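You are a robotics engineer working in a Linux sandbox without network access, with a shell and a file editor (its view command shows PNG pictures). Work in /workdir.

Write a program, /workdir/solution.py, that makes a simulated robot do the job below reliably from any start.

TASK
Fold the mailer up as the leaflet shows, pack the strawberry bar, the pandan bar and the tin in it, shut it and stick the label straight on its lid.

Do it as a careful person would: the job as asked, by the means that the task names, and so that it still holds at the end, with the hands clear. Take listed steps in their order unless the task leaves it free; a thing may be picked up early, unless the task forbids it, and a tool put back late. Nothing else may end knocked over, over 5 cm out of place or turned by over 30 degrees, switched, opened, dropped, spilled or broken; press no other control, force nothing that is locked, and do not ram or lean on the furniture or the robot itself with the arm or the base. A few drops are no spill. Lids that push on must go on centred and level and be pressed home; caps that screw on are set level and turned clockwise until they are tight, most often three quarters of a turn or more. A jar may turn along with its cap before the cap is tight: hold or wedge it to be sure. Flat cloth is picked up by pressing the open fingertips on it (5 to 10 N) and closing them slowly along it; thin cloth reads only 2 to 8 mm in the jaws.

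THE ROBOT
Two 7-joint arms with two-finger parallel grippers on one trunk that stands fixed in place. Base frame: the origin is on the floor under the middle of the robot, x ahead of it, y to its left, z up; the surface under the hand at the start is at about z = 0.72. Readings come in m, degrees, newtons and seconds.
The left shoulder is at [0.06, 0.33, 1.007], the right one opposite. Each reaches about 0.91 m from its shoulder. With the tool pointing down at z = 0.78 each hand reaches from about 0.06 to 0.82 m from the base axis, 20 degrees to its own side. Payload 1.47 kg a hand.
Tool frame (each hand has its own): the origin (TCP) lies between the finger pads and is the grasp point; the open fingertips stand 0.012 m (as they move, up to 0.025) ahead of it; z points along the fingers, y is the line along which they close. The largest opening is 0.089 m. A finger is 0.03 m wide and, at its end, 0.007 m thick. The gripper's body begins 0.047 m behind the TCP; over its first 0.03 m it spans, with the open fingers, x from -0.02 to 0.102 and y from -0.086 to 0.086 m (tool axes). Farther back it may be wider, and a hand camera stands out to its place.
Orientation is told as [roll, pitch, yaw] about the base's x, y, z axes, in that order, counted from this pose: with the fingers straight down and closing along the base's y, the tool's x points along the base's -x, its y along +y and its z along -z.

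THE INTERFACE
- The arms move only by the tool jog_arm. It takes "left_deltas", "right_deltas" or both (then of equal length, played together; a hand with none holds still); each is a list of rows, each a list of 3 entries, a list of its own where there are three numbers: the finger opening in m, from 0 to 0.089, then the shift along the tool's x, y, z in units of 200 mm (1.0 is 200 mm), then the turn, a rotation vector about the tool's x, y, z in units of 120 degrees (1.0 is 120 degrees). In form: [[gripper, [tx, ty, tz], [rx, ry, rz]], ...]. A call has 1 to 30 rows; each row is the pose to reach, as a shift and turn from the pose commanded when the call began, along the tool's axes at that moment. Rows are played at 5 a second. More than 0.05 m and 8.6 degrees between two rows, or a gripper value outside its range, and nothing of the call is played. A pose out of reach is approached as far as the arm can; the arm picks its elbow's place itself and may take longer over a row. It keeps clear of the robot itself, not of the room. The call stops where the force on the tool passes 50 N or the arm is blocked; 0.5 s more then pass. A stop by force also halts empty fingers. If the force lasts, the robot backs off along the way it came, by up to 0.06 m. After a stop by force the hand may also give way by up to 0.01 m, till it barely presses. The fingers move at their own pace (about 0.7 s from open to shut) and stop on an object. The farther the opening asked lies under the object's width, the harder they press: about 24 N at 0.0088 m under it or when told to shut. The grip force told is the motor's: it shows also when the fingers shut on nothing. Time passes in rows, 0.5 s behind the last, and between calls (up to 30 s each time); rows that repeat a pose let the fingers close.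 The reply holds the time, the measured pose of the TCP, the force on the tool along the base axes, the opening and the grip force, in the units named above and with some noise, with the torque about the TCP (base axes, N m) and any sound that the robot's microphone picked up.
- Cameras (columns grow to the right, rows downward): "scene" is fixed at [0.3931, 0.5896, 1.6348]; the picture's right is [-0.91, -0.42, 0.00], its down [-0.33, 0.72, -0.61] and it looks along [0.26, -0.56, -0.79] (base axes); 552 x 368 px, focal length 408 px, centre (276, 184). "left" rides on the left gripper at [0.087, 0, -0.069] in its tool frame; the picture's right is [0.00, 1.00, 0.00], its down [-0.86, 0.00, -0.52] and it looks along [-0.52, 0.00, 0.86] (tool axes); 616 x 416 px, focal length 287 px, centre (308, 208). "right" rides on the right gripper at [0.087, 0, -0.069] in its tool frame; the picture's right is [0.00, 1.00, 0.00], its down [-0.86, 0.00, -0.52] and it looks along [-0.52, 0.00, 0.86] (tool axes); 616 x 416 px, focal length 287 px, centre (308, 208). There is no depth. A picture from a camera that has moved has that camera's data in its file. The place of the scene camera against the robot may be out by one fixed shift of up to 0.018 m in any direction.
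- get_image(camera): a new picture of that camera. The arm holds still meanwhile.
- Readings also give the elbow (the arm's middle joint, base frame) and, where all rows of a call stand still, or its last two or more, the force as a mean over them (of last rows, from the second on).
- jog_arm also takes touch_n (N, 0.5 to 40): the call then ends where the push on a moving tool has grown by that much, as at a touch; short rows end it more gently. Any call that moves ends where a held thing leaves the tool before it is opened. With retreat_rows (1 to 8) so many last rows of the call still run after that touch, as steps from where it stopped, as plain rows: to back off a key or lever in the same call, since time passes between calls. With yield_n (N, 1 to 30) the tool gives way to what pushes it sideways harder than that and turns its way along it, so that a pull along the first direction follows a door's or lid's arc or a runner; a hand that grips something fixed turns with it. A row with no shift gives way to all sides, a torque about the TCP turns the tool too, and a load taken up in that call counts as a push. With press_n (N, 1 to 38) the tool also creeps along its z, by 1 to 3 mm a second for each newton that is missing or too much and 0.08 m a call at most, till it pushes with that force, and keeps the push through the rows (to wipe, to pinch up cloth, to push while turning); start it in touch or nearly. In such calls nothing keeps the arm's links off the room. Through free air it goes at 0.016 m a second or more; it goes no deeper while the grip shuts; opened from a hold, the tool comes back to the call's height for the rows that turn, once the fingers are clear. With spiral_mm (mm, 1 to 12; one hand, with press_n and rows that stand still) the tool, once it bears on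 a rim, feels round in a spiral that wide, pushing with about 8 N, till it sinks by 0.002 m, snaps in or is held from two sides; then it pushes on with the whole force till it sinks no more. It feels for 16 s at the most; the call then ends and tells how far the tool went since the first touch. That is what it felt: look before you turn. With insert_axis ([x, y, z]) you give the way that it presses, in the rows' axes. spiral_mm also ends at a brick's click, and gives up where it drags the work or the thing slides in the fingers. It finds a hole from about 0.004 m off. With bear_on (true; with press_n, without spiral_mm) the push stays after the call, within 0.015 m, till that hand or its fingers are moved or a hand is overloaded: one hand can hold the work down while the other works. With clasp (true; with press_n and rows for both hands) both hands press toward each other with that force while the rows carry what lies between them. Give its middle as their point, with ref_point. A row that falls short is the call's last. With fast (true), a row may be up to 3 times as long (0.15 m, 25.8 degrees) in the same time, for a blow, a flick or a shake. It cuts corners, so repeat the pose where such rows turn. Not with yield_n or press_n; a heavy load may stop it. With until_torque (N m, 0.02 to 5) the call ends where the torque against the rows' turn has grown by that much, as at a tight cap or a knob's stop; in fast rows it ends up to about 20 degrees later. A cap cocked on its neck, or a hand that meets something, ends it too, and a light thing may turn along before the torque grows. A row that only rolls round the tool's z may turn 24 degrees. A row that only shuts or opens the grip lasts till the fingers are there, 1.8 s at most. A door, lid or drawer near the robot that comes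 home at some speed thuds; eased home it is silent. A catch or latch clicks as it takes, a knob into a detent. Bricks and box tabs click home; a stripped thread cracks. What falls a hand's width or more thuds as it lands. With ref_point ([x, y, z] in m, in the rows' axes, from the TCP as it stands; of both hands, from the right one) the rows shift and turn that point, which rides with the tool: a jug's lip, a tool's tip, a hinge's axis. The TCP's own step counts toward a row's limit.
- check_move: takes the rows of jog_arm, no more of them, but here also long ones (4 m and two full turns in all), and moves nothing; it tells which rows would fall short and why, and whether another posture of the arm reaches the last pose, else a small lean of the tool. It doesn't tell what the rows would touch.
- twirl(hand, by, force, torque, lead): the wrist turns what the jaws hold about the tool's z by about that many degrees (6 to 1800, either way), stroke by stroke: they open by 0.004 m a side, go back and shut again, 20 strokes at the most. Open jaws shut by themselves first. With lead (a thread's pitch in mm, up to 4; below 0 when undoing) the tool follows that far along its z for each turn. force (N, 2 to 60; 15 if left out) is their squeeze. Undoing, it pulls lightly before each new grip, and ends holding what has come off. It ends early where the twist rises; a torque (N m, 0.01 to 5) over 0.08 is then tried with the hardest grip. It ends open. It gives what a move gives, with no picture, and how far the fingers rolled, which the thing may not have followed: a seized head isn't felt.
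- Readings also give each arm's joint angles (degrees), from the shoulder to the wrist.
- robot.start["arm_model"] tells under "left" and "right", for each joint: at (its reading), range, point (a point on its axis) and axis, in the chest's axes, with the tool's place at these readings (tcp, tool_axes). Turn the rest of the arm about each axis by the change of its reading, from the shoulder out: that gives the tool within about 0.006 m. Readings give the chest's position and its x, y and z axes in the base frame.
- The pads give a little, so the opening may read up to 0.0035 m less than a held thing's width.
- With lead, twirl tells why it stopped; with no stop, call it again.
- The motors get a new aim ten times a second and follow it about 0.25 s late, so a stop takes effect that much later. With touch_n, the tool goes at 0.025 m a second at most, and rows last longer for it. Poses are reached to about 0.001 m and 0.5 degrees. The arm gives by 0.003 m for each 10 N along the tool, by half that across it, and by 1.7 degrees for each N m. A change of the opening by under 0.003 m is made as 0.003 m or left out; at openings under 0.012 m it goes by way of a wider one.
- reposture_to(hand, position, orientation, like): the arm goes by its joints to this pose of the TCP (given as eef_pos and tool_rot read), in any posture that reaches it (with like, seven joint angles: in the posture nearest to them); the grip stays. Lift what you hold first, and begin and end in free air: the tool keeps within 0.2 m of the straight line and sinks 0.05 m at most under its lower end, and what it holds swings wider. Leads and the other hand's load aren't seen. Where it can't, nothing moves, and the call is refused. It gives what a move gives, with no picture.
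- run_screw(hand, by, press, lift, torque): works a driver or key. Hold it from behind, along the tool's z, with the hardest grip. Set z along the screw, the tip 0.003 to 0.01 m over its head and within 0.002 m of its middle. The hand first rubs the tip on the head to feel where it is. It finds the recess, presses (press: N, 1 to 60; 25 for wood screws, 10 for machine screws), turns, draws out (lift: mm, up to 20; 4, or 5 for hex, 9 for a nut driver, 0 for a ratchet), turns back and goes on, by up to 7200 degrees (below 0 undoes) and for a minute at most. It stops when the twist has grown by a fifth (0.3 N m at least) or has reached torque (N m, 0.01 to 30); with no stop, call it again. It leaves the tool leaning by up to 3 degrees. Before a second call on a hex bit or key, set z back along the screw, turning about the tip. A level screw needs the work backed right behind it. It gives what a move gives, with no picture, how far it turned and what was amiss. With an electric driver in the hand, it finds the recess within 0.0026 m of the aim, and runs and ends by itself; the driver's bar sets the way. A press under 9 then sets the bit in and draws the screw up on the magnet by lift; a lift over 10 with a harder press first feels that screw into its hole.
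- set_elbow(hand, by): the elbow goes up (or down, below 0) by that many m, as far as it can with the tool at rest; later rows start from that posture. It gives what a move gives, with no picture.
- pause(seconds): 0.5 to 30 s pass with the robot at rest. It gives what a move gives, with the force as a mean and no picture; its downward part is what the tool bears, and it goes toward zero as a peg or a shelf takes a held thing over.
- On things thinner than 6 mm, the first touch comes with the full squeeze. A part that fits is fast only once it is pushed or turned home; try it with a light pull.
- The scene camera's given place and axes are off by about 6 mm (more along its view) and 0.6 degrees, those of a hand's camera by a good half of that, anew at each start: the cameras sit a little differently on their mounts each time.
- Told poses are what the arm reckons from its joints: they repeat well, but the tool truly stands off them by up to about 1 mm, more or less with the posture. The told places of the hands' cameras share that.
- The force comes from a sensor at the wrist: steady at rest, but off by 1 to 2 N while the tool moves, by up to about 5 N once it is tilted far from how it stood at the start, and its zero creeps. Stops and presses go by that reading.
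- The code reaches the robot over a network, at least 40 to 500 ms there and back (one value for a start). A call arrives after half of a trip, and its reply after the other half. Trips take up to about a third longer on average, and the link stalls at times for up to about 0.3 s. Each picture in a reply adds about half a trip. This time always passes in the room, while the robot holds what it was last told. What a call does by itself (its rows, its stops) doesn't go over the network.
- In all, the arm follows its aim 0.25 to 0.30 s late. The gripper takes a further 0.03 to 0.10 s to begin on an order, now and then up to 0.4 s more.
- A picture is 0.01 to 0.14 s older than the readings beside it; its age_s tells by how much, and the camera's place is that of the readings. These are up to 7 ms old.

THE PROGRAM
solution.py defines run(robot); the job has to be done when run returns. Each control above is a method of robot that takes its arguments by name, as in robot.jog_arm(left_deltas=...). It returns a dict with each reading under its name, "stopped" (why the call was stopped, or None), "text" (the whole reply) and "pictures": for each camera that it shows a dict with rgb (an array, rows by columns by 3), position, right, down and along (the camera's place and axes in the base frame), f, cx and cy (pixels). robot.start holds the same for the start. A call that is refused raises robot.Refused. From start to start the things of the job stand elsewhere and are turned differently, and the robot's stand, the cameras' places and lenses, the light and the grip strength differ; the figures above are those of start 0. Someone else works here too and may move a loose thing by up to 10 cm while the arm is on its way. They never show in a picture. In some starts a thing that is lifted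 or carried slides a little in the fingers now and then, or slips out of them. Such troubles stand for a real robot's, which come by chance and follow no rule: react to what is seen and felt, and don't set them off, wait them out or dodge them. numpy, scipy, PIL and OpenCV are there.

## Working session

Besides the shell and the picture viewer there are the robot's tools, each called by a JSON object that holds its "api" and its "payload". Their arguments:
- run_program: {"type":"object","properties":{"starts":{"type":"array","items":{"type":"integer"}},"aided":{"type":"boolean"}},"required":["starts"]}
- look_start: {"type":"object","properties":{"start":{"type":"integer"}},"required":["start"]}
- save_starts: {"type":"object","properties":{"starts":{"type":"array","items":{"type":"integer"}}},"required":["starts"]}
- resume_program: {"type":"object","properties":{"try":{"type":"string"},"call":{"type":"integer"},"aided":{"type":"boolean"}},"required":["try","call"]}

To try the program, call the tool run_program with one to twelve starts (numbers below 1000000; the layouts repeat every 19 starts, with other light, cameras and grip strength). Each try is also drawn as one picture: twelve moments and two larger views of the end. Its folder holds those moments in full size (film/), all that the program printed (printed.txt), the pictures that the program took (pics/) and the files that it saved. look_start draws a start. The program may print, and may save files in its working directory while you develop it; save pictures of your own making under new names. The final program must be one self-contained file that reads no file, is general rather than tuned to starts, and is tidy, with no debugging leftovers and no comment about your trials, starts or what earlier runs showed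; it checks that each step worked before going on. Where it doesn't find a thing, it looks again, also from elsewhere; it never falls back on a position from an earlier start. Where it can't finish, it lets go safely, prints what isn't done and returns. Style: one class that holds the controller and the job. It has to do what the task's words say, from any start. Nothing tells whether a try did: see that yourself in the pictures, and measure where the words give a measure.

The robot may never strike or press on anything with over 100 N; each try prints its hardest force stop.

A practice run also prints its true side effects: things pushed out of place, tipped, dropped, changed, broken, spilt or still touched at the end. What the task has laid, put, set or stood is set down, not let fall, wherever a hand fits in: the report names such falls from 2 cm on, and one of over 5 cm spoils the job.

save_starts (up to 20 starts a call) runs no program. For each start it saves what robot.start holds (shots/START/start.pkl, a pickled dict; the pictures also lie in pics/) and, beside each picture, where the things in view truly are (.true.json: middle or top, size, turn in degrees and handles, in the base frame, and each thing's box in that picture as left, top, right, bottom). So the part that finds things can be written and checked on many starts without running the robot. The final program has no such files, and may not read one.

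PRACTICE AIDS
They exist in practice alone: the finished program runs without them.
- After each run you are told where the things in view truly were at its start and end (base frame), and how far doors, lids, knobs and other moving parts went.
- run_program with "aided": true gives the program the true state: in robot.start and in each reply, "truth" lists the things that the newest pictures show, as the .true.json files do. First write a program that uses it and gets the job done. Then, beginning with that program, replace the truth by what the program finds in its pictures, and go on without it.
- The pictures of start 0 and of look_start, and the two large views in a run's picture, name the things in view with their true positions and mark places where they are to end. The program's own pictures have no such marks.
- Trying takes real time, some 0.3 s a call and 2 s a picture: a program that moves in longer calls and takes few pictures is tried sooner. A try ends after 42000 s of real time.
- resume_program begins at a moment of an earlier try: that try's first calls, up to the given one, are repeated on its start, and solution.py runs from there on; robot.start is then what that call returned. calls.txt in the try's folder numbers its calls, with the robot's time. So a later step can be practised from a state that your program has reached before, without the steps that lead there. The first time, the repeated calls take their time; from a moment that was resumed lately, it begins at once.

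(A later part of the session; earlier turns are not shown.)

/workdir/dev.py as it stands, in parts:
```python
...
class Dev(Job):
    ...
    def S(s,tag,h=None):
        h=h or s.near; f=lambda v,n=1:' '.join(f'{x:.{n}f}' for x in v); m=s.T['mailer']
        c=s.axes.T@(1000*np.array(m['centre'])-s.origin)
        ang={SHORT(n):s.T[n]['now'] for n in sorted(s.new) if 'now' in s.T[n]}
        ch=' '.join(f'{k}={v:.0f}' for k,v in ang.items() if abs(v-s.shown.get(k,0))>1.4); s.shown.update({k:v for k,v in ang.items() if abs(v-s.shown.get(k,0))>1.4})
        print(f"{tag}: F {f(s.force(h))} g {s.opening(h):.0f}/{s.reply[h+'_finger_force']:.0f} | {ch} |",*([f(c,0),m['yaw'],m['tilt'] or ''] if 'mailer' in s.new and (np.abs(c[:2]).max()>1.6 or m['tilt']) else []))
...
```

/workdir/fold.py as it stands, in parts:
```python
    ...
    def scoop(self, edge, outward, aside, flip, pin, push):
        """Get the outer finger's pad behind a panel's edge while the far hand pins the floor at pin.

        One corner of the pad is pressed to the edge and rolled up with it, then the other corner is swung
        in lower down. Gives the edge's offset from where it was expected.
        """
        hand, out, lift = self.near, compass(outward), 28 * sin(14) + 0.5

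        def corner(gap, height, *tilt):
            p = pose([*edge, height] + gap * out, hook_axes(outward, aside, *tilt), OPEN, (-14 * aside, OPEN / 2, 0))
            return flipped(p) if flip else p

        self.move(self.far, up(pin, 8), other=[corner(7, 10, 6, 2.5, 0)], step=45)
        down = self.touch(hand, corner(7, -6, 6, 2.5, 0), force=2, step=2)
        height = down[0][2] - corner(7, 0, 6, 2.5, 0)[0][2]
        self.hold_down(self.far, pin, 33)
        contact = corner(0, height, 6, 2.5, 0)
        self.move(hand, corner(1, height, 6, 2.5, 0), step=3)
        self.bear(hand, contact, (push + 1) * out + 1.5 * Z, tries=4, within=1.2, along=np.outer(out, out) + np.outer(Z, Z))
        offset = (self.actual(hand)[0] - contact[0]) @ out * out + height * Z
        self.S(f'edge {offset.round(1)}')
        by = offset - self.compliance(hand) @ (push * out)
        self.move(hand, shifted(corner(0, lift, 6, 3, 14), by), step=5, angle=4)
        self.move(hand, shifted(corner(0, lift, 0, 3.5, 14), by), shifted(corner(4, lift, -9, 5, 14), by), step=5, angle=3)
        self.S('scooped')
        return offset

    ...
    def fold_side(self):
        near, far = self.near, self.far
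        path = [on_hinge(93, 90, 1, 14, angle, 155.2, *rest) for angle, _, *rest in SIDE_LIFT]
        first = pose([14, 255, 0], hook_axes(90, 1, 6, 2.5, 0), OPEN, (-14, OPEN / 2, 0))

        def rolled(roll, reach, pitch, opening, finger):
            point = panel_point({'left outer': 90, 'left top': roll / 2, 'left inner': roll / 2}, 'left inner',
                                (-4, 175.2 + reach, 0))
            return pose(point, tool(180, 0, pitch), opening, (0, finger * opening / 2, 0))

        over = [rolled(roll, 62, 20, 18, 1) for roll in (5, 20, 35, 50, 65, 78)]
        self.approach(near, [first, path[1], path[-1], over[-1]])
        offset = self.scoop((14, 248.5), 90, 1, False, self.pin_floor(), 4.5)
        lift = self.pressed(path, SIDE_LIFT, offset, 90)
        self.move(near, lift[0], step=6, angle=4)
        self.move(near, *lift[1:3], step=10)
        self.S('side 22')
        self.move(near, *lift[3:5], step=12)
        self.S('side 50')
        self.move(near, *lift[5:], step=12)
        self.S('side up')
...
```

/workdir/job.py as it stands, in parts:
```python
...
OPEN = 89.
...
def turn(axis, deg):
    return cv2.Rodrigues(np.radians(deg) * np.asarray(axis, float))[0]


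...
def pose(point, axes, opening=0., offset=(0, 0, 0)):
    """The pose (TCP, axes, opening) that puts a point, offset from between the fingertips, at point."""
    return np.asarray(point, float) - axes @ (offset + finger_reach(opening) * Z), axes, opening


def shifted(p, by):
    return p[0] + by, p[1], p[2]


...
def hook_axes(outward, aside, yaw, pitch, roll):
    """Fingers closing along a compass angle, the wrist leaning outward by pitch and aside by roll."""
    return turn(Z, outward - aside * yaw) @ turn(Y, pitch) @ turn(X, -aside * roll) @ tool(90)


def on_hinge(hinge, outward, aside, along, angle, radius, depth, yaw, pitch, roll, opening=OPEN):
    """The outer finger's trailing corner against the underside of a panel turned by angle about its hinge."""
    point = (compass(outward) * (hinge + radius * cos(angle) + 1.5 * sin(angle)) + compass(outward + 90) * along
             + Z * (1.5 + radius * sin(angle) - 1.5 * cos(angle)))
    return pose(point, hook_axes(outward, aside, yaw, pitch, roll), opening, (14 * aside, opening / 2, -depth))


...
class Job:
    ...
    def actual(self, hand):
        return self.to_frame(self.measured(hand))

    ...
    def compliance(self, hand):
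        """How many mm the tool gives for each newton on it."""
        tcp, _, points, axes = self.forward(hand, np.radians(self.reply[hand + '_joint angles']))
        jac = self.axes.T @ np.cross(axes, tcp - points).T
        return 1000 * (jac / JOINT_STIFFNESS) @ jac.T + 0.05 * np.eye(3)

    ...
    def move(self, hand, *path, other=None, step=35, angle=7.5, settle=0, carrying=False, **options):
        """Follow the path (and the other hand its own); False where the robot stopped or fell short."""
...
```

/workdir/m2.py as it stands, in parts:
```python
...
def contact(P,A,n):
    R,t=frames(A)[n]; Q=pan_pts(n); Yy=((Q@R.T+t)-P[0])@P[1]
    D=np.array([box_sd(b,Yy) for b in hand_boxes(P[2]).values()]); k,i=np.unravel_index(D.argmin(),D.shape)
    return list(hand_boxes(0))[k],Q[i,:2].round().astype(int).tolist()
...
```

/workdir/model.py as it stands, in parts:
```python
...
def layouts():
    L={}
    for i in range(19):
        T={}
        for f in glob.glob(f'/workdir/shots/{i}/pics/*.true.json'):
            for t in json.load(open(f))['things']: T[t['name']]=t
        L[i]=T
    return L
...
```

```bash
cd /workdir && cat dev.py st.py mk.sh lg.py up.py
```

```text
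import pickle
np.set_printoptions(suppress=True)
SHORT=lambda n:n[7:].replace(' wall','').replace('left ','L').replace('right ','R').replace(' ','').replace('backear','be').replace('frontear','fe').replace('lidwing','w').replace('outer','o').replace('inner','i').replace('flap','')
class Dev(Job):
    def call(s,name,**kw):
        o=getattr(s.robot,name)(**kw); s.n+=1
        if o.get('truth'):
            s.new=set()
            for t in o['truth']: s.T[t['name']]=t; s.new.add(t['name'])
        if 'left_eef_pos' in o: s.reply=o
        s.log.append({k:v for k,v in o.items() if k!='pictures'}); s.log[-1].update(n=s.n,name=name)
        if name!='get_image':
            x=[l for l in o['text'].split('\n') if l and not l.startswith(('left_','right_','chest','time_s','stops so')) and 'joints allow' not in l]
            x=[l for l in x if not('touch_n' in kw and 'as was asked' in l) and not(name=='reposture_to' and 'went by' in l)]
            if x and name!='check_move': print(f'  !{s.n}',' / '.join(x)[:200])
        return o
    def approach(s,h,path,*a,**k):
        e=Job.approach(s,h,path,*a,**k)
        if e<15: print('  ease',h,round(e),np.round(s.reply[h+'_joint angles']).astype(int))
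        return e
    def true_place(s):
        m=s.T['mailer']; return (1000*m['centre'][0],1000*m['centre'][1],(m['yaw']+180)%180-90)
    def move(s,*a,**k):
        ok=Job.move(s,*a,**k)
        if not ok and 'touch_n' not in k: s.S('STOP',a[0]); s.pic('scene'); raise Setback('move stopped')
        return ok
    def S(s,tag,h=None):
        h=h or s.near; f=lambda v,n=1:' '.join(f'{x:.{n}f}' for x in v); m=s.T['mailer']
        c=s.axes.T@(1000*np.array(m['centre'])-s.origin)
        ang={SHORT(n):s.T[n]['now'] for n in sorted(s.new) if 'now' in s.T[n]}
        ch=' '.join(f'{k}={v:.0f}' for k,v in ang.items() if abs(v-s.shown.get(k,0))>1.4); s.shown.update({k:v for k,v in ang.items() if abs(v-s.shown.get(k,0))>1.4})
        print(f"{tag}: F {f(s.force(h))} g {s.opening(h):.0f}/{s.reply[h+'_finger_force']:.0f} | {ch} |",*([f(c,0),m['yaw'],m['tilt'] or ''] if 'mailer' in s.new and (np.abs(c[:2]).max()>1.6 or m['tilt']) else []))
    def pic(s,cam): return s.call('get_image',camera=cam)['pictures'][cam]
def run(robot):
    c=Dev.__new__(Dev)
    if RESUME:
        c.__dict__.update(pickle.load(open(f'/workdir/runs/{RESUME}/state_{STAGES[0].split(":")[0]}.pkl','rb'))); c.robot=robot; c.reply=robot.start; c.log=[]
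    else:
        c.n=0; c.log=[]; c.shown={}; c.T={t['name']:t for t in robot.start.get('truth') or []}; c.new=set(c.T); c.__init__(robot)
    try:
        for name in STAGES:
            a=name.split(':')
            pickle.dump({k:v for k,v in c.__dict__.items() if k not in('robot','reply','log')},open(f'state_{a[0]}.pkl','wb')); print(f'== {a[0]} @{c.n} t={c.reply["time_s"]:.0f}')
            if a[-1]=='stop' or globals()['st_'+a[0]](c) is False: break
    except Setback as e: print('SETBACK',e)
    finally: pickle.dump(c.log,open('log.pkl','wb'))

def at(c,side): c.set_frame(c.true_place(),side)
def st_back(c): at(c,1); c.raise_back()
def st_back2(c): at(c,1); c.crease_back()
def st_front(c): at(c,-1); c.raise_front()
def st_front2(c): at(c,-1); c.crease_front(); c.pic('scene'); c.S('walls')
def st_ears(c):
    at(c,-1); pin=c.pin_floor(); c.move(c.far,up(pin,8),step=45); c.hold_down(c.far,pin,22)
    c.fold_ear(1); c.fold_ear(-1); c.let_up(c.far); c.stand_back(); c.pic('scene'); c.S('ears')
def st_side(c):
    at(c,-1); c.stand_back(); c.fold_side(); c.stand_back(); c.pic('scene'); c.S('side')
#!/bin/bash
# mk.sh "stage stage next:stop" [run number]
cd /workdir
R=""; [ -n "$2" ] && R=$(basename $(ls -d runs/$2*))
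python3 - <<P
core=open('core.py').read(); i=core.index('class Setback')
import os
parts=[core[:i],open('shape.py').read(),'\n',core[i:]]+[open(f).read() for f in ('see.py','fold.py','pack.py') if os.path.exists(f)]
open('job.py','w').write(''.join(parts))
open('solution.py','w').write(''.join(parts)+open('dev.py').read()+open('st.py').read()+'STAGES=%r; RESUME=%r\n'%('$1'.split(),'$R'))
if '$R':
    import pickle; print('$R call',pickle.load(open('runs/$R/state_'+'$1'.split()[0]+'.pkl','rb'))['n'])
P
python3 -m py_compile solution.py
import pickle,sys,numpy as np,glob
np.set_printoptions(suppress=True,linewidth=200)
L=pickle.load(open(glob.glob(f'/workdir/runs/{sys.argv[1]}*/log.pkl')[0],'rb'))
for o in L:
    if int(sys.argv[2])<=o['n']<int(sys.argv[3]) and 'left_eef_pos' in o:
        print(o['n'],o['name'][:4],*[f"{h[0]} {np.round(np.array(o[h+'_eef_pos'])*1000,1)} {o[h+'_tool_rot']} g{o[h+'_grip_width']*1000:.1f} F{o[h+'_contact_force']} T{o[h+'_wrist_torque']} q{np.round(o[h+'_joint angles']).astype(int)}" for h in (sys.argv[4:] or ('left','right'))])
import sys
from PIL import Image
# usage: up.py out scale cols rot files...
out=sys.argv[1]; sc=float(sys.argv[2]); cols=int(sys.argv[3]); rot=int(sys.argv[4]); fs=sys.argv[5:]
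from PIL import ImageDraw
ims=[Image.open(f).convert('RGB').rotate(rot,expand=True) for f in fs]
ims=[i.resize((int(i.width*sc),int(i.height*sc)),Image.LANCZOS) for i in ims]
w=max(i.width for i in ims); h=max(i.height for i in ims)
W=Image.new('RGB',(w*min(cols,len(ims)),h*((len(ims)+cols-1)//cols)))
for j,i in enumerate(ims):
    ImageDraw.Draw(i).text((3,3),fs[j].split('/')[-1],fill=(255,255,0))
    W.paste(i,(w*(j%cols),h*(j//cols)))
W.save(out)
```

```bash
cd /workdir && cat model.py m2.py vis.py t1.py; cat runs/033*/printed.txt; python3 lg.py 033 103 130 right
```

```text
exec(open('/workdir/lib2.py').read())
import json,glob
def _mir(p): return [(x,-y) for x,y in p]
def _rect(x0,x1,y0,y1): return [(x0,y0),(x1,y0),(x1,y1),(x0,y1)]
PAN={'floor':(None,None,None,_rect(-56.4,56.4,-93,93)),
 'front':('floor',(-56.4,0),(0,1,0),_rect(-131,-56.4,-90,90)),
 'back':('floor',(56.4,0),(0,-1,0),_rect(56.4,131.7,-90,90)),
 'lid':('back',(131.7,0),(0,-1,0),_rect(131.7,241.5,-82,82)),
 'tuck':('lid',(241.5,0),(0,-1,0),[(241.5,-77.5),(290,-77.5),(304,-71.5),(310,-57.5),(310,57.5),(304,71.5),(290,77.5),(241.5,77.5)])}
for S,s in (('L',1),('R',-1)):
    m=(lambda p:p) if s>0 else _mir; ax=(s,0,0)
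    ear=[(58.5,89.8),(129,89.8),(127.5,117),(113.5,142),(58.5,142)]
    PAN[S+'be']=('back',(0,s*89.8),ax,m(ear)); PAN[S+'fe']=('front',(0,s*89.8),ax,m([(-x,y) for x,y in ear]))
    PAN[S+'o']=('floor',(0,s*93),ax,m(_rect(-57.5,57.5,93,168.4)))
    PAN[S+'t']=(S+'o',(0,s*168.4),ax,m(_rect(-54,54,168.4,175.2)))
    PAN[S+'i']=(S+'t',(0,s*175.2),ax,m([(-53.5,175.2),(53.5,175.2),(50.5,248.5),(-50.5,248.5)]))
    PAN[S+'w']=('lid',(0,s*81.8),ax,m([(134.5,81.8),(235,81.8),(212,147.5),(180,147.5),(160,130),(144,108)]))
def frames(A):
    T={}
    for n,(par,h,ax,poly) in PAN.items():
        if par is None: T[n]=(np.eye(3),np.zeros(3)); continue
        R,t=T[par]; Q=rot(ax,A.get(n,0)); c=np.array([*h,1.5]); T[n]=(R@Q,t+R@(c-Q@c))
    return T
def at(A,n,x,y,z=1.5):
    R,t=frames(A)[n]; return R@[x,y,z]+t
def poly_sd(poly,X):
    P=np.array(poly,float); E=np.roll(P,-1,0)-P; D=X[:,None,:]-P
    t=np.clip((D*E).sum(2)/(E*E).sum(1),0,1); d=np.linalg.norm(D-t[...,None]*E,axis=2).min(1)
    cr=E[:,0]*D[...,1]-E[:,1]*D[...,0]; ins=(cr>0).all(1)|(cr<0).all(1)
    return np.where(ins,-d,d)
def hand_boxes(g):
    z=tipz(g); B={}
    for s in (1,-1):
        k='+' if s>0 else '-'; y=lambda a,b:sorted((s*a,s*b))
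        B['tip'+k]=((-15.5,15.5),y(g/2,g/2+6.5),(z-11,z)); B['fin'+k]=((-16,16),y(g/2,g/2+12),(z-42,z-11))
        B['lnk'+k]=((-19,19),y(g/2+4,g/2+27),(z-56,z-38)); B['knu'+k]=((-19,19),y(max(0,g/2-12),50+g*.41),(min(z-76,-55),z-54))
    B['palm']=((-28,28),(-51,51),(-70,-47)); B['body']=((-38,38),(-51,51),(-150,-70))
    B['box']=((-60,-35),(-18,18),(-125,-85)); B['cam']=((72,112),(-20,20),(-103,-68)); B['stalk']=((38,85),(-6,6),(-140,-100))
    B['flange']=((-42,42),(-42,42),(-215,-150))
    return {k:np.array(v,float) for k,v in B.items()}
def box_pts(b,step):
    ax=[np.linspace(lo,hi,max(2,int(np.ceil((hi-lo)/step))+1)) for lo,hi in b]
    G=np.stack(np.meshgrid(*ax,indexing='ij'),-1).reshape(-1,3)
    return G[((G==b[:,0])|(G==b[:,1])).any(1)]
_hp={}
def hand_pts(g):
    g=round(g)
    if g not in _hp:
        L=[(k,box_pts(b,5 if k[:3] in('tip','fin') else 10)) for k,b in hand_boxes(g).items()]
        _hp[g]=(np.vstack([p for _,p in L]),np.array(sum([[k]*len(p) for k,p in L],[])))
    return _hp[g]
def box_sd(b,X):
    q=np.maximum(b[:,0]-X,X-b[:,1]); return np.linalg.norm(np.maximum(q,0),axis=1)+np.minimum(q.max(1),0)
def hand_sd(P,X,skip=()):
    Y=(X-P[0])@P[1]; best=(1e9,'')
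    for k,b in hand_boxes(P[2]).items():
        if k[:3] not in skip: best=min(best,(box_sd(b,Y).min(),k))
    return best
_pp={}
def pan_pts(n):
    if n not in _pp:
        P=np.array(PAN[n][3],float); G=np.stack(np.meshgrid(np.arange(P[:,0].min(),P[:,0].max(),6),np.arange(P[:,1].min(),P[:,1].max(),6)),-1).reshape(-1,2)
        G=G[poly_sd(P,G)<0]; E=[np.linspace(a,b,int(np.linalg.norm(b-a)/3)+2) for a,b in zip(P,np.roll(P,-1,0))]
        G=np.vstack([G]+E); _pp[n]=np.c_[G,np.full(len(G),1.5)]
    return _pp[n]
def clear(P,A,other=None,contact=(),lim=8):
    """list of (clearance,what) below lim"""
    out=[]; T=frames(A); H,names=hand_pts(P[2]); X=H@P[1].T+P[0]
    for n,(R,t) in T.items():
        d,k=hand_sd(P,pan_pts(n)@R.T+t,('tip','fin') if n in contact else ())
        if d-1.5<lim and not(n not in contact and k[:3]=='tip' and abs(R[2,2])>.999 and t[2]<1 and d>-1): out.append((round(d-1.5),k+'/'+n))
    m=np.array([k[:3] not in('tip','fin') for k in names]); i=np.argmin(np.where(m,X[:,2],1e9))
    if X[i,2]<lim+3: out.append((round(X[i,2]),names[i]+'/table'))
    if other is not None:
        d,k=hand_sd(other,X)
        if d<lim+15: out.append((round(d),'other '+k))
    return sorted(out)
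def layouts():
    L={}
    for i in range(19):
        T={}
        for f in glob.glob(f'/workdir/shots/{i}/pics/*.true.json'):
            for t in json.load(open(f))['things']: T[t['name']]=t
        L[i]=T
    return L
def draw(items,views=((-60,25),(0,0),(-90,0),(0,90)),sc=0.9,size=(400,330),ctr=(0,0,80)):
    """items: (angles, [hand poses]); one row of views each"""
    rows=[]
    for A,Hs,*tag in items:
        F=[]
        for n,(R,t) in frames(A).items(): F.append((np.c_[np.array(PAN[n][3]),np.full(len(PAN[n][3]),1.5)]@R.T+t,(190,150,100)))
        for j,P in enumerate(Hs):
            for k,b in hand_boxes(P[2]).items():
                for a in range(3):
                    for e in (0,1):
                        u,v=[i for i in range(3) if i!=a]; q=np.zeros((4,3)); q[:,a]=b[a,e]; q[:,u]=b[u,[0,1,1,0]]; q[:,v]=b[v,[0,0,1,1]]
                        F.append((q@P[1].T+P[0],(90,90,90) if k in('cam','stalk') else [(120,160,230),(230,130,130)][j]))
        ims=[]
        for az,el in views:
            V=np.array([[0,-1,0],[0,0,-1],[1,0,0]])@rot('y',-el)@rot('z',-az); im=np.full((size[1],size[0],3),255,np.uint8); zb=np.full(im.shape[:2],1e9)
            yy,xx=np.mgrid[:size[1],:size[0]]
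            for q,col in F:
                c=(q-ctr)@V.T*sc+[size[0]/2,size[1]/2,0]; n=np.cross(c[1]-c[0],c[2]-c[0]); n/=np.linalg.norm(n)+1e-9
                m=np.zeros(zb.shape,np.uint8); cv2.fillPoly(m,[np.round(c[:,:2]).astype(np.int32)],1); cv2.polylines(m,[np.round(c[:,:2]).astype(np.int32)],True,2)
                z=np.clip(c[0,2]-((xx-c[0,0])*n[0]+(yy-c[0,1])*n[1])/(n[2] if abs(n[2])>1e-3 else 1e-3),c[:,2].min(),c[:,2].max())-(m==2)*1.5
                w=(m>0)&(z<zb); zb[w]=z[w]; im[w&(m==1)]=np.array(col)*(0.65+0.35*abs(n[2])); im[w&(m==2)]=40
            if tag: cv2.putText(im,str(tag[0]),(3,14),0,0.5,(0,0,0),1)
            ims.append(im)
        rows.append(np.hstack(ims))
    from PIL import Image; Image.fromarray(np.vstack(rows)).save('/workdir/v/a.png')
exec(open('/workdir/model.py').read())
_p=pose
exec(open('/workdir/core.py').read())
class FakeRobot:
    def __init__(s,i): s.start=pickle.load(open(f'/workdir/shots/{i}/start.pkl','rb'))
J=Job(FakeRobot(8))
def pushed(P,A,n,lo,hi,step=2):
    """least angle of panel n, from lo on, that is free of the hand"""
    for a in np.arange(lo,hi,step):
        R,t=frames({**A,n:a})[n]; d,k=hand_sd(P,pan_pts(n)@R.T+t)
        if d>=1.5: return a
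    return hi
def contact(P,A,n):
    R,t=frames(A)[n]; Q=pan_pts(n); Yy=((Q@R.T+t)-P[0])@P[1]
    D=np.array([box_sd(b,Yy) for b in hand_boxes(P[2]).values()]); k,i=np.unravel_index(D.argmin(),D.shape)
    return list(hand_boxes(0))[k],Q[i,:2].round().astype(int).tolist()
def lowest(P):
    H,n=hand_pts(P[2]); return (H@P[1].T+P[0])[:,2].min()
import json,numpy as np,cv2
from PIL import Image
def load(f):
    d=json.load(open(f[:-4]+'.json')); d={k:(np.array(v) if isinstance(v,list) else v) for k,v in d.items()}
    d['rgb']=np.array(Image.open(f).convert('RGB')); return d
def proj(p,X):
    D=np.asarray(X,float)-p['position']; z=D@p['along']
    return np.stack([p['cx']+p['f']*(D@p['right'])/z,p['cy']+p['f']*(D@p['down'])/z],-1)
def rect(p,o,ex,ey,us,vs):
    U,V=np.meshgrid(us,vs); X=np.array(o)+U[...,None]*np.array(ex)+V[...,None]*np.array(ey)
    q=proj(p,X).astype(np.float32)-0.5
    return cv2.remap(p['rgb'],q[...,0],q[...,1],cv2.INTER_CUBIC)
def grid(im,us,vs,step=0.01):
    im=im.copy(); ov=im.copy()
    for ax,a in enumerate((us,vs)):
        for t in np.arange(np.ceil(min(a)/step),np.floor(max(a)/step)+1):
            i=int(np.argmin(abs(a-t*step))); col=(255,255,0) if t%5==0 else (0,255,255)
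            if ax==0:
                cv2.line(ov,(i,0),(i,im.shape[0]),col,1)
                if t%5==0: cv2.putText(im,str(int(round(t*step*1000))),(i+2,12),0,0.45,(255,0,0),1);cv2.putText(ov,str(int(round(t*step*1000))),(i+2,12),0,0.45,(255,0,0),1)
            else:
                cv2.line(ov,(0,i),(im.shape[1],i),col,1)
                if t%5==0: cv2.putText(im,str(int(round(t*step*1000))),(2,i-2),0,0.45,(255,0,0),1);cv2.putText(ov,str(int(round(t*step*1000))),(2,i-2),0,0.45,(255,0,0),1)
    return cv2.addWeighted(im,0.75,ov,0.25,0)
exec(open('m2.py').read())
def ear(sx,ang,rho,z,cam,lx,ly):
    return pose([sx*(56.4+z*.2-rho*sin(ang)),89.8+rho*cos(ang),z],tool(cam,lx,ly),0)
BE=[(-32,52,14,0,6,43),(-15,46,14,0,6,43),(5,45,14,0,5,43),(25,45,15,0,3,43),(45,45,17,3,0,43),(65,45,19,6,-2,43),(85,44,22,10,-4,43),(105,44,22,14,-5,43),(120,44,21,17,-5,43),(133,44,20,20,-5,43)]
FE=[(-32,52,11,0,-6,28),(-15,46,11,0,-6,28),(5,45,11,0,-5,28),(25,45,13,4,-3,28),(45,45,16,10,-2,30),(65,45,19,18,0,32),(85,44,22,26,0,34),(105,44,22,32,0,36),(120,44,21,36,0,38),(133,44,20,38,0,40)]
H=pose([0,-45,6],tool(-90,0,-20),0)
for sx,T,n,w in((1,BE,'Lbe','back'),(-1,FE,'Lfe','front')):
  path=[ear(sx,*t) for t in T]
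  for phi in (74,86):
    A=dict(back=78,front=78,lid=10,Lw=7,Lbe=70*(sx<0)); A[w]=phi; a=0; print(n,phi)
    for P,t in zip(path,T):
        a=pushed(P,A,n,a,180); B={**A,n:a}
        print(t[0],a,contact(P,B,n),round(lowest(P)),[c for c in clear(P,B,H,(n,),7) if not c[1].endswith(n)])
  for x in (350,420,500):
    for y in (-30,30,90):
        J.set_frame((x,y,0)); e,q=J.posture('left',[up(path[0],250)]+path[::3]); print((x,y),round(e),None if q is None else q[[3,4,5,6]].round(),end='; ')
    print()
== side @103 t=186
  ease right 4 [  29  -15   -3  129    2   65 -162]
edge [-0.  -8.1  0.3]: F -0.1 0.1 0.4 g 89/0 |  |
scooped: F -0.0 0.7 3.7 g 89/0 |  |
side 22: F -0.0 0.3 -0.2 g 89/0 |  |
side 50: F 0.1 0.5 0.1 g 75/0 |  |
side up: F -0.0 0.6 0.1 g 18/0 |  |
roll 0: F -0.2 0.6 0.0 g 18/0 |  |
roll 2: F -0.2 0.5 0.3 g 18/0 |  |
roll 4: F -0.2 0.6 0.0 g 18/0 |  |
swap: F -0.2 -0.0 0.4 g 0/23 |  |
open: F -0.2 -0.0 0.3 g 80/0 |  |
astride: F -0.1 0.5 0.1 g 80/0 |  |
roll 118: F -0.1 0.2 0.2 g 55/0 |  |
roll 142: F -0.2 0.2 0.4 g 41/0 | Rfe=73 |
roll 166: F -0.0 0.3 0.5 g 22/0 |  |
12: F -0.0 0.1 0.3 g 12/0 |  |
squeeze: F -0.1 0.2 0.3 g 0/21 |  |
free: F -0.1 -0.2 0.1 g 30/0 | Rfe=63 |
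side: F -0.2 0.3 0.4 g 30/0 |  |
== next @146 t=253
104 jog_ r [ 391.  -122.2  797.2] [-30.3, -2.0, 172.3] g0.0 F[-0.1, -0.6, 0.0] T[0.08, 0.01, 0.03] q[ 27   2  -2 151  68  28 -28]
105 jog_ r [ 390.6 -121.9  990. ] [-30.2, -2.0, 172.2] g0.0 F[0.0, -0.6, -0.3] T[0.1, 0.02, 0.04] q[ 20 -26   0 144  34  54   9]
106 jog_ r [ 390.6 -122.1  990.1] [-30.3, -2.0, 172.3] g0.0 F[0.2, -0.6, -0.1] T[0.09, 0.05, 0.05] q[ 20 -26   0 144  35  54   8]
107 repo r [ 416.  -150.   989.9] [2.3, 0.1, 6.9] g0.0 F[-0.1, 0.0, 0.2] T[0.0, -0.02, 0.0] q[  29  -15   -3  129    2   65 -162]
108 repo r [ 416.  -150.1  989.9] [2.3, 0.1, 6.9] g0.0 F[-0.1, -0.1, 0.4] T[0.02, -0.02, 0.0] q[  29  -15   -3  129    2   65 -161]
109 jog_ r [ 415.6 -150.8  743.7] [2.4, 0.0, 6.9] g88.9 F[-0.1, -0.1, 0.1] T[0.01, 0.0, -0.01] q[  28   14   -2  144    7   21 -167]
110 jog_ r [ 415.5 -150.9  734.3] [2.4, -0.1, 7.0] g88.9 F[0.1, -0.3, 0.7] T[-0.01, -0.02, 0.02] q[  28   16   -1  144    8   19 -167]
111 jog_ r [ 415.4 -150.9  734.3] [2.4, -0.1, 7.0] g88.9 F[-0.3, -0.1, 0.4] T[0.0, -0.02, 0.0] q[  28   15   -1  145    8   19 -167]
112 jog_ r [ 415.2 -150.9  734.4] [2.4, -0.1, 7.0] g88.9 F[-0.2, -0.2, 0.3] T[0.03, -0.02, 0.0] q[  28   16   -1  145    8   19 -167]
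113 jog_ r [ 415.1 -151.   734.4] [2.4, -0.2, 7.0] g88.9 F[-0.2, -0.2, 0.3] T[0.02, -0.02, 0.01] q[  28   16   -1  145    8   19 -167]
114 jog_ r [ 415.2 -150.9  734.4] [2.4, -0.2, 7.0] g88.9 F[-0.2, -0.1, 0.4] T[0.02, -0.04, 0.0] q[  28   16   -1  145    8   19 -167]
115 jog_ r [ 414.4 -145.2  734.6] [2.4, -0.2, 7.0] g88.9 F[-0.1, -0.2, 0.2] T[0.03, -0.02, 0.01] q[  28   16   -1  144    7   19 -166]
116 jog_ r [ 414.9 -143.8  735. ] [2.3, -0.2, 6.7] g88.9 F[2.2, -4.7, 0.1] T[0.0, -0.07, 0.02] q[  29   16   -1  144    7   19 -166]
117 jog_ r [ 414.3 -141.6  736.5] [2.1, -0.4, 6.8] g88.9 F[-0.3, -2.6, 5.0] T[-0.2, -0.13, -0.05] q[  29   16   -1  144    6   20 -165]
118 jog_ r [ 414.1 -139.   736.8] [2.2, -0.2, 6.9] g88.9 F[-0.7, -1.5, 3.0] T[-0.12, -0.06, -0.03] q[  29   16   -1  144    7   20 -165]
119 jog_ r [ 413.9 -136.2  737.3] [2.4, -0.1, 7.0] g88.9 F[-0.1, -0.1, 0.4] T[0.03, -0.02, 0.0] q[  29   16   -1  144    7   20 -165]
120 jog_ r [ 412.2 -134.6  740.6] [2.9, -14.0, 6.3] g88.9 F[0.7, -2.0, 2.9] T[-0.11, 0.02, 0.09] q[  44   14  -13  154   -3   -2 -153]
121 jog_ r [ 423.6 -134.4  742.4] [5.1, -14.1, -9.3] g88.9 F[0.0, -0.7, 3.7] T[-0.13, 0.04, 0.07] q[  52   16  -21  152    2   -1 -140]
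122 jog_ r [ 423.4 -133.5  747.7] [5.3, -14.1, -9.4] g88.9 F[0.0, -0.2, -0.1] T[0.03, -0.01, 0.04] q[  53   14  -22  152    1    0 -140]
123 jog_ r [ 422.5 -126.   792.9] [10.2, -11.7, -9.1] g88.9 F[0.0, -0.3, -0.2] T[0.06, -0.01, 0.05] q[  44    4  -13  153   10    8 -151]
124 jog_ r [418.5 -96.4 857.5] [18.3, -5.9, -3.9] g74.8 F[0.1, -0.5, 0.1] T[0.08, 0.03, 0.05] q[  43   -5  -12  148   26   24 -169]
125 jog_ r [417.4 -44.  890.7] [20.0, 0.1, 1.0] g18.0 F[0.0, -0.6, 0.1] T[0.09, 0.01, 0.02] q[  44   -2  -11  136   27   38 -168]
126 jog_ r [413.1 -10.3 889.4] [20.0, 0.0, 1.0] g18.0 F[-0.2, -0.6, 0.0] T[0.09, -0.01, 0.02] q[  46    1   -9  134   28   37 -165]
127 jog_ r [412.3  18.2 871.2] [20.0, 0.0, 1.0] g18.0 F[-0.2, -0.5, 0.3] T[0.07, -0.02, 0.01] q[  48    6   -7  131   30   34 -164]
128 jog_ r [411.7  33.4 843.5] [20.0, 0.1, 0.9] g18.0 F[-0.2, -0.6, 0.0] T[0.08, -0.02, 0.01] q[  48   11   -5  130   33   30 -166]
129 jog_ r [411.9  33.4 843.6] [20.0, 0.1, 0.9] g18.0 F[-0.1, -0.6, 0.1] T[0.09, 0.01, 0.03] q[  48   11   -5  130   33   30 -166]
```

View /workdir/start0/pics/000_scene.png

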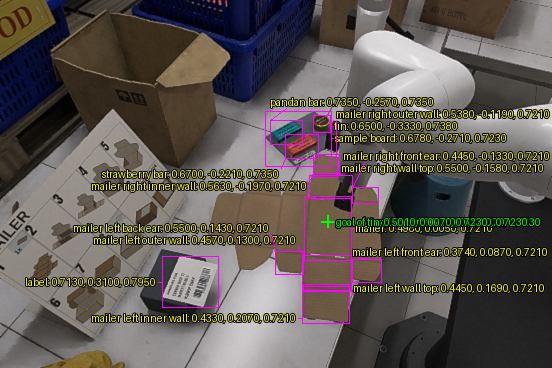

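```bash
cd /workdir && python3 - <<'E'
s=open('fold.py').read()
old=s[s.index("        contact = corner(0, height, 6, 2.5, 0)"):s.index("        self.S(f'edge")]
new='''        contact, give = corner(0, height, 6, 2.5, 0), self.compliance(hand)
        aim = 2 * out - give @ (3 * Z + 2 * out)
        for _ in range(12):
            self.move(hand, shifted(contact, aim), step=3, settle=1)
            force = self.force(hand)
            missing = push + force[2] - force @ out
            if missing < 1 and force[2] > 1.5:
                break
            aim = aim - give @ (np.clip(missing, -2, 3) * (force[2] > 1.5) * out + np.clip(3 - force[2], -1, 2) * Z)
        self.S(f'rise {self.actual(hand)[0][2] - contact[0][2]:.1f} n={_}')
        offset = (self.actual(hand)[0] - contact[0]) @ out * out + height * Z
'''
s=s.replace(old,new)
s=s.replace("on_hinge(93, 90, 1, 14, angle, 155.2, *rest)","on_hinge(93, 90, -1, -14, angle, 155.2, *rest)")
s=s.replace("first = pose([14, 255, 0], hook_axes(90, 1, 6, 2.5, 0), OPEN, (-14, OPEN / 2, 0))","first = pose([-14, 255, 0], hook_axes(90, -1, 6, 2.5, 0), OPEN, (14, OPEN / 2, 0))")
s=s.replace("self.scoop((14, 248.5), 90, 1, False,","self.scoop((-14, 248.5), 90, -1, False,")
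open('fold.py','w').write(s)
E
./mk.sh "side next:stop" 032
python3 - <<'E'
exec(open('/workdir/m2.py').read())
L=layouts()
for i,T in L.items():
    m=T['mailer']; yaw=(m['yaw']+180)%180-90; c=np.array(m['centre'][:2])*1000; R=turn(Z,yaw)[:2,:2]
    def f(n):
        for k in T:
            if k.startswith(n): 
                t=T[k]; p=R.T@(np.array((t.get('centre') or t.get('top'))[:2])*1000-c); return f"{n[:5]} {p[0]:4.0f} {p[1]:4.0f} y{(t.get('yaw',0)-yaw+90)%180-90:4.0f}"
        return n[:5]+' -'
    print(i,c.round(),round(yaw),'|',f('label'),'|',f('sample board'),'|',f('straw'),f('pandan'),f('tin'))
print(list(L[0]))
E
```

```text
032_start8 call 103
0 [498.   5.] 18 | label  299  224 y  83 | sampl   86 -318 y  43 | straw   94 -268 y  41 panda  144 -322 y  44 tin   40 -368 y  43
1 [372. -25.] -7 | label  138  289 y -86 | sampl  232 -284 y  87 | straw  204 -243 y  85 panda  278 -246 y  88 tin  234 -352 y  87
2 [453.  88.] -4 | label  176  330 y  71 | sampl - | straw  213 -233 y -82 panda  285 -220 y -79 tin  267 -333 y -80
3 [424.  41.] -4 | label   89  277 y  83 | sampl - | straw  132 -394 y   0 panda  130 -320 y   3 tin  238 -356 y   2
4 [377. -13.] 14 | label  251  226 y  60 | sampl  104 -329 y  68 | straw   91 -280 y  66 panda  159 -309 y  69 tin   82 -394 y  68
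5 [388. 100.] 2 | label  183  245 y  71 | sampl - | straw  290 -226 y  -2 panda  290 -300 y   1 tin  182 -261 y   0
6 [401.  29.] 13 | label  237  219 y  70 | sampl    7 -362 y  81 | straw  -17 -317 y  79 panda   56 -329 y  82 tin    1 -430 y  81
7 [419.  91.] -21 | label   38  306 y -53 | sampl  252 -248 y -74 | straw  291 -278 y -76 panda  219 -298 y -73 tin  228 -184 y -74
8 [415.  62.] 0 | label  134  280 y -88 | sampl - | straw  176 -348 y -10 panda  165 -421 y  -7 tin   64 -367 y  -8
9 [451.  27.] 18 | label  314  284 y  65 | sampl - | straw  102 -254 y  76 panda  175 -270 y  79 tin  114 -367 y  78
10 [504. 124.] 2 | label  178  234 y -70 | sampl - | straw  126 -272 y  74 panda  197 -289 y  77 tin  135 -385 y  76
11 [407.  73.] -1 | label  179  308 y -82 | sampl  157 -297 y -79 | straw  120 -264 y -81 panda  192 -250 y -78 tin  175 -363 y -79
12 [405.  82.] 11 | label  282  234 y -77 | sampl  135 -315 y  67 | straw  124 -265 y  65 panda  191 -295 y  68 tin  114 -379 y  67
13 [346. 150.] 7 | label  225  265 y -84 | sampl  186 -288 y  82 | straw  163 -244 y  80 panda  236 -254 y  83 tin  182 -356 y  82
14 [524. 162.] -30 | label   69  298 y -59 | sampl - | straw  280 -180 y -55 panda  338 -136 y -52 tin  373 -246 y -53
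15 [376.  30.] 27 | label  280  197 y  81 | sampl - | straw  -50 -446 y  17 panda  -75 -376 y  20 tin   41 -376 y  19
16 [560.  16.] 3 | label  147  310 y  57 | sampl - | straw  130 -221 y  86 panda  204 -224 y  89 tin  160 -331 y  88
17 [467.   7.] -22 | label   31  382 y -71 | sampl  298 -253 y -50 | straw  249 -241 y -52 panda  306 -194 y -49 tin  346 -301 y -50
18 [390.   7.] 8 | label  287  330 y  67 | sampl  143 -318 y  75 | straw  162 -364 y  73 panda   91 -346 y  76 tin  156 -251 y  75
['mailer', 'strawberry bar', 'mailer inside', 'pandan bar', 'tin', 'label', 'sample board', 'mailer right inner wall', 'mailer right wall top', 'mailer left outer wall', 'mailer left wall top', 'mailer left front ear', 'mailer left inner wall', 'mailer left back ear', 'mailer right outer wall', 'mailer right front ear']
```

{"api": "resume_program", "payload": {"try": "032_start8", "call": 103, "aided": true}}

```text
start 8: the program ran to its end; ended at 252 s after 42 calls; force stops 0; side effects: none; picture: runs/034_start8/film.png
truly, at the start (base frame, m): mailer middle [0.415, 0.062, 0.721], turned -90.0 degrees; strawberry bar middle [0.591, -0.286, 0.735], turned 170.0 degrees; mailer inside top [0.419, 0.062, 0.723], turned -90.0 degrees; pandan bar middle [0.58, -0.359, 0.735], turned 173.0 degrees; tin middle [0.479, -0.305, 0.738], turned 172.0 degrees; label middle [0.549, 0.342, 0.795], turned -88.0 degrees; mailer left back ear middle [0.508, 0.177, 0.721], turned to 0.0 degrees (shut 90.0, open 0.0); mailer left lid wing middle [0.601, 0.171, 0.721], turned to 0.0 degrees (shut 90.0, open 0.0); mailer back wall middle [0.509, 0.061, 0.721], turned to -0.0 degrees (shut 90.0, open 0.0); mailer left outer wall middle [0.415, 0.193, 0.721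], turned to -0.0 degrees (shut 90.0, open 0.0); mailer left wall top middle [0.416, 0.234, 0.721], turned to 0.0 degrees (shut 90.0, open 0.0); mailer lid middle [0.601, 0.061, 0.721], turned to -0.0 degrees (shut 90.0, open 0.0); label feeder middle [0.586, 0.343, 0.757], turned -88.0 degrees; mailer left inner wall middle [0.416, 0.274, 0.721], turned to 0.0 degrees (shut 90.0, open 0.0); mailer left front ear middle [0.323, 0.178, 0.721], turned to -0.0 degrees (shut 90.0, open 0.0); mailer tuck flap middle [0.69, 0.06, 0.721], turned to -0.0 degrees (shut 90.0, open 0.0)
truly, at the end (base frame, m): mailer middle [0.281, -0.005, 0.773], turned -71.0 degrees; strawberry bar middle [0.591, -0.286, 0.735], turned 170.0 degrees; mailer inside top [0.284, -0.004, 0.77], turned -71.0 degrees; pandan bar middle [0.58, -0.359, 0.735], turned 173.0 degrees; tin middle [0.479, -0.305, 0.738], turned 172.0 degrees; label middle [0.549, 0.342, 0.795], turned -88.0 degrees; mailer right front ear middle [0.329, -0.089, 0.834], turned to 78.6 degrees (shut 90.0, open 0.0); mailer right inner wall middle [0.387, -0.082, 0.808], turned to 58.7 degrees (shut 90.0, open 0.0); mailer right wall top middle [0.379, -0.119, 0.799], turned to 41.5 degrees (shut 90.0, open 0.0); mailer right outer wall middle [0.344, -0.107, 0.785], turned to 51.3 degrees (shut 90.0, open 0.0); mailer front wall middle [0.282, -0.004, 0.852], turned to 68.0 degrees (shut 90.0, open 0.0); mailer right back ear middle [0.368, -0.076, 0.746], turned to 77.3 degrees (shut 90.0, open 0.0); mailer left front ear middle [0.243, 0.104, 0.852], turned to -4.5 degrees (shut 90.0, open 0.0); mailer right lid wing middle [0.461, -0.06, 0.728], turned to 0.1 degrees (shut 90.0, open 0.0); mailer left lid wing middle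 [0.39, 0.148, 0.731], turned to 6.1 degrees (shut 90.0, open 0.0); mailer left wall top middle [0.226, 0.158, 0.773], turned to 0.8 degrees (shut 90.0, open 0.0)
truly, parts that move: mailer left back ear turns from 90 (shut) to 0 (open) degrees: 0 at the start, -0.9 to 0 on the way, -0.9 at the end; mailer left lid wing turns from 90 (shut) to 0 (open) degrees: 0 at the start, 0 to 6.8 on the way, 6.1 at the end; mailer back wall turns from 90 (shut) to 0 (open) degrees: -0 at the start, -0 to 67.4 on the way, 57.5 at the end; mailer left outer wall turns from 90 (shut) to 0 (open) degrees: -0 at the start, -0 to 2.1 on the way, 0.3 at the end; mailer left wall top turns from 90 (shut) to 0 (open) degrees: 0 at the start, -0.3 to 1.1 on the way, 0.8 at the end; mailer lid turns from 90 (shut) to 0 (open) degrees: -0 at the start, -0 to 10.8 on the way, 7.7 at the end; mailer left inner wall turns from 90 (shut) to 0 (open) degrees: 0 at the start, 0 to 0.9 on the way, 0.9 at the end; mailer left front ear turns from 90 (shut) to 0 (open) degrees: -0 at the start, -4.6 to -0 on the way, -4.5 at the end
== side @103 t=186
  ease right -2 [  26  -14   -1  128    2   65 -151]
rise 0.0 n=3: F 1.7 5.7 1.6 g 89/0 |  |
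edge [-0.  -0.2  0.1]: F 1.7 5.7 1.6 g 89/0 |  |
scooped: F -0.5 5.5 0.6 g 89/0 | Ri=2 Rtop=2 |
side 22: F -0.3 1.8 0.3 g 89/0 | Ri=8 Ro=14 Rtop=9 |
side 50: F -0.2 1.4 0.2 g 75/0 | Ro=39 Rtop=12 |
side up: F -0.6 1.3 0.1 g 18/0 | back=67 Rbe=83 Rfe=84 Ro=76 Rtop=10 |
roll 0: F -0.3 0.9 0.7 g 18/0 | Rbe=90 Rfe=90 Ro=90 |
roll 2: F 0.3 1.0 1.7 g 18/0 | Rbe=101 Rfe=102 Ri=15 Ro=94 Rtop=25 |
roll 4: F 0.4 1.2 1.8 g 18/0 | Ri=16 Rtop=54 |
swap: F -0.1 0.7 1.3 g 0/21 | Rbe=88 Rfe=88 Ro=86 Rtop=74 | 0 -3 1 -89.0 
open: F -0.1 -0.7 1.7 g 81/1 | Ri=18 | 0 -6 1 -89.0 
astride: F 0.4 -0.3 1.7 g 81/1 | Ri=20 | 0 -5 1 -89.0 
roll 118: F 0.5 0.6 2.4 g 56/0 | Rfe=91 Ri=54 Ro=88 Rtop=63 | 0 -3 1 -89.0 
roll 142: F -0.1 -0.3 3.4 g 42/0 | front=68 Rfe=89 Ri=80 Rtop=60 | 0 -3 1 -89.0 
roll 166: F -2.0 -3.0 10.1 g 28/13 | Ri=102 Rtop=54 |
12: F -3.3 -5.3 14.8 g 26/22 | Rbe=89 Ri=108 Rtop=50 |
squeeze: F -3.3 -4.4 14.7 g 25/26 | Ri=110 Ro=89 Rtop=48 |
free: F -0.2 0.4 -0.1 g 31/2 | back=60 Lo=2 lid=8 Ri=100 | -48 15 63 -87.0 57
side: F -0.2 0.3 0.3 g 30/0 | Lo=0 Rbe=77 Rfe=79 Ri=59 Ro=51 Rtop=42 | -136 65 53 -71.0 65
== next @145 t=252
```

```bash
cd /workdir && ls runs/034_start8 runs/034_start8/film | head -40; python3 lg.py 034 126 146 right | cut -c1-170
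```

```text
runs/034_start8:
calls.txt
film
film.png
log.pkl
pics
printed.txt
solution.py
state_next.pkl
state_side.pkl

runs/034_start8/film:
00_186s.png
01_186s.png
02_186s.png
03_196s.png
04_206s.png
05_218s.png
06_218s.png
07_230s.png
08_242s.png
09_252s.png
10_252s.png
11_252s.png
126 jog_ r [412.3  16.9 871.3] [20.1, -0.1, 0.9] g18.5 F[0.3, -1.0, 1.7] T[0.07, -0.02, 0.01] q[ -77  -13  115  130   45   40 -175]
127 jog_ r [412.3  32.8 844.3] [20.1, -0.1, 0.9] g18.5 F[0.4, -1.2, 1.8] T[0.05, -0.02, 0.03] q[ -93  -15  135  129   47   36 -175]
128 jog_ r [412.3  32.9 844.3] [20.1, -0.1, 0.9] g18.5 F[-0.3, -1.3, 1.5] T[0.05, -0.03, 0.02] q[ -93  -15  135  129   47   36 -175]
129 jog_ r [412.3  32.9 844.3] [20.1, 0.0, 0.9] g18.5 F[-0.4, -1.2, 1.5] T[0.05, -0.01, 0.02] q[ -93  -15  135  129   47   36 -175]
130 jog_ r [412.4  32.9 844.3] [20.1, -0.1, 0.9] g18.5 F[0.0, -1.0, 1.5] T[0.07, -0.02, 0.01] q[ -93  -15  135  129   47   36 -175]
131 jog_ r [413.   22.9 829. ] [20.1, -0.1, 0.9] g0.0 F[0.4, -0.1, 1.8] T[0.07, 0.0, 0.04] q[-108  -14  150  131   45   31 -175]
132 jog_ r [412.7  32.7 827.8] [-10.0, 0.2, 1.2] g0.0 F[-0.1, -0.7, 1.3] T[0.0, -0.08, 0.0] q[ -96  -28  141  111   12   55 -142]
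133 jog_ r [413.1  -9.2 824.4] [-9.7, 0.1, 0.9] g80.7 F[-0.1, 0.7, 1.7] T[0.09, -0.05, 0.01] q[ -95  -23  138  119   10   51 -144]
134 jog_ r [412.8 -14.7 806.2] [12.3, 0.1, 1.0] g80.7 F[0.4, 0.3, 1.7] T[0.13, -0.02, 0.0] q[-106  -15  145  133   36   32 -170]
135 jog_ r [412.9  -9.1 795.7] [9.3, 0.1, 0.9] g55.7 F[0.5, -0.6, 2.4] T[0.11, -0.05, -0.02] q[-106  -18  147  131   32   32 -166]
136 jog_ r [413.1 -13.9 783.6] [5.9, -0.1, 1.0] g41.6 F[-0.1, 0.3, 3.4] T[0.15, -0.01, 0.01] q[-104  -20  146  130   30   32 -163]
137 jog_ r [413.1 -19.3 781.5] [1.8, -0.1, 1.2] g27.5 F[-2.1, 3.0, 10.1] T[0.14, 0.12, -0.02] q[-102  -22  143  129   25   35 -159]
138 jog_ r [413.8 -21.2 781.4] [0.9, -0.1, 1.1] g26.0 F[-3.4, 5.2, 14.8] T[0.17, -0.04, 0.0] q[-101  -22  142  128   24   36 -158]
139 jog_ r [414.1 -22.  781.3] [1.0, -0.1, 1.6] g25.3 F[-3.4, 4.3, 14.7] T[0.2, -0.2, 0.06] q[-101  -22  142  128   24   36 -158]
140 jog_ r [414.7 -22.4 781.9] [1.3, -0.1, 1.6] g31.2 F[-0.8, 0.5, 1.7] T[0.05, 0.01, 0.02] q[-101  -22  142  128   25   35 -159]
141 jog_ r [412.8 -28.4 853.1] [0.1, 0.0, 1.0] g30.8 F[-0.2, -0.4, -0.1] T[0.06, 0.0, 0.02] q[ -94  -12  133  127   12   45 -150]
142 jog_ r [412.7 -28.3 853.1] [0.1, 0.0, 1.0] g30.8 F[-0.1, -0.4, 0.1] T[0.07, 0.01, 0.0] q[ -94  -12  133  127   12   45 -149]
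143 jog_ r [413.7 -27.6 990.4] [-0.1, -0.2, 0.9] g30.4 F[0.0, -0.3, -0.2] T[0.03, -0.03, 0.0] q[ -86    3  127  115   -3   67 -138]
144 jog_ r [ 413.9 -108.2  990.2] [0.0, -0.2, 1.0] g29.9 F[-0.2, -0.3, 0.3] T[0.04, -0.02, 0.0] q[ -95   17  132  124  -14   68 -138]
```

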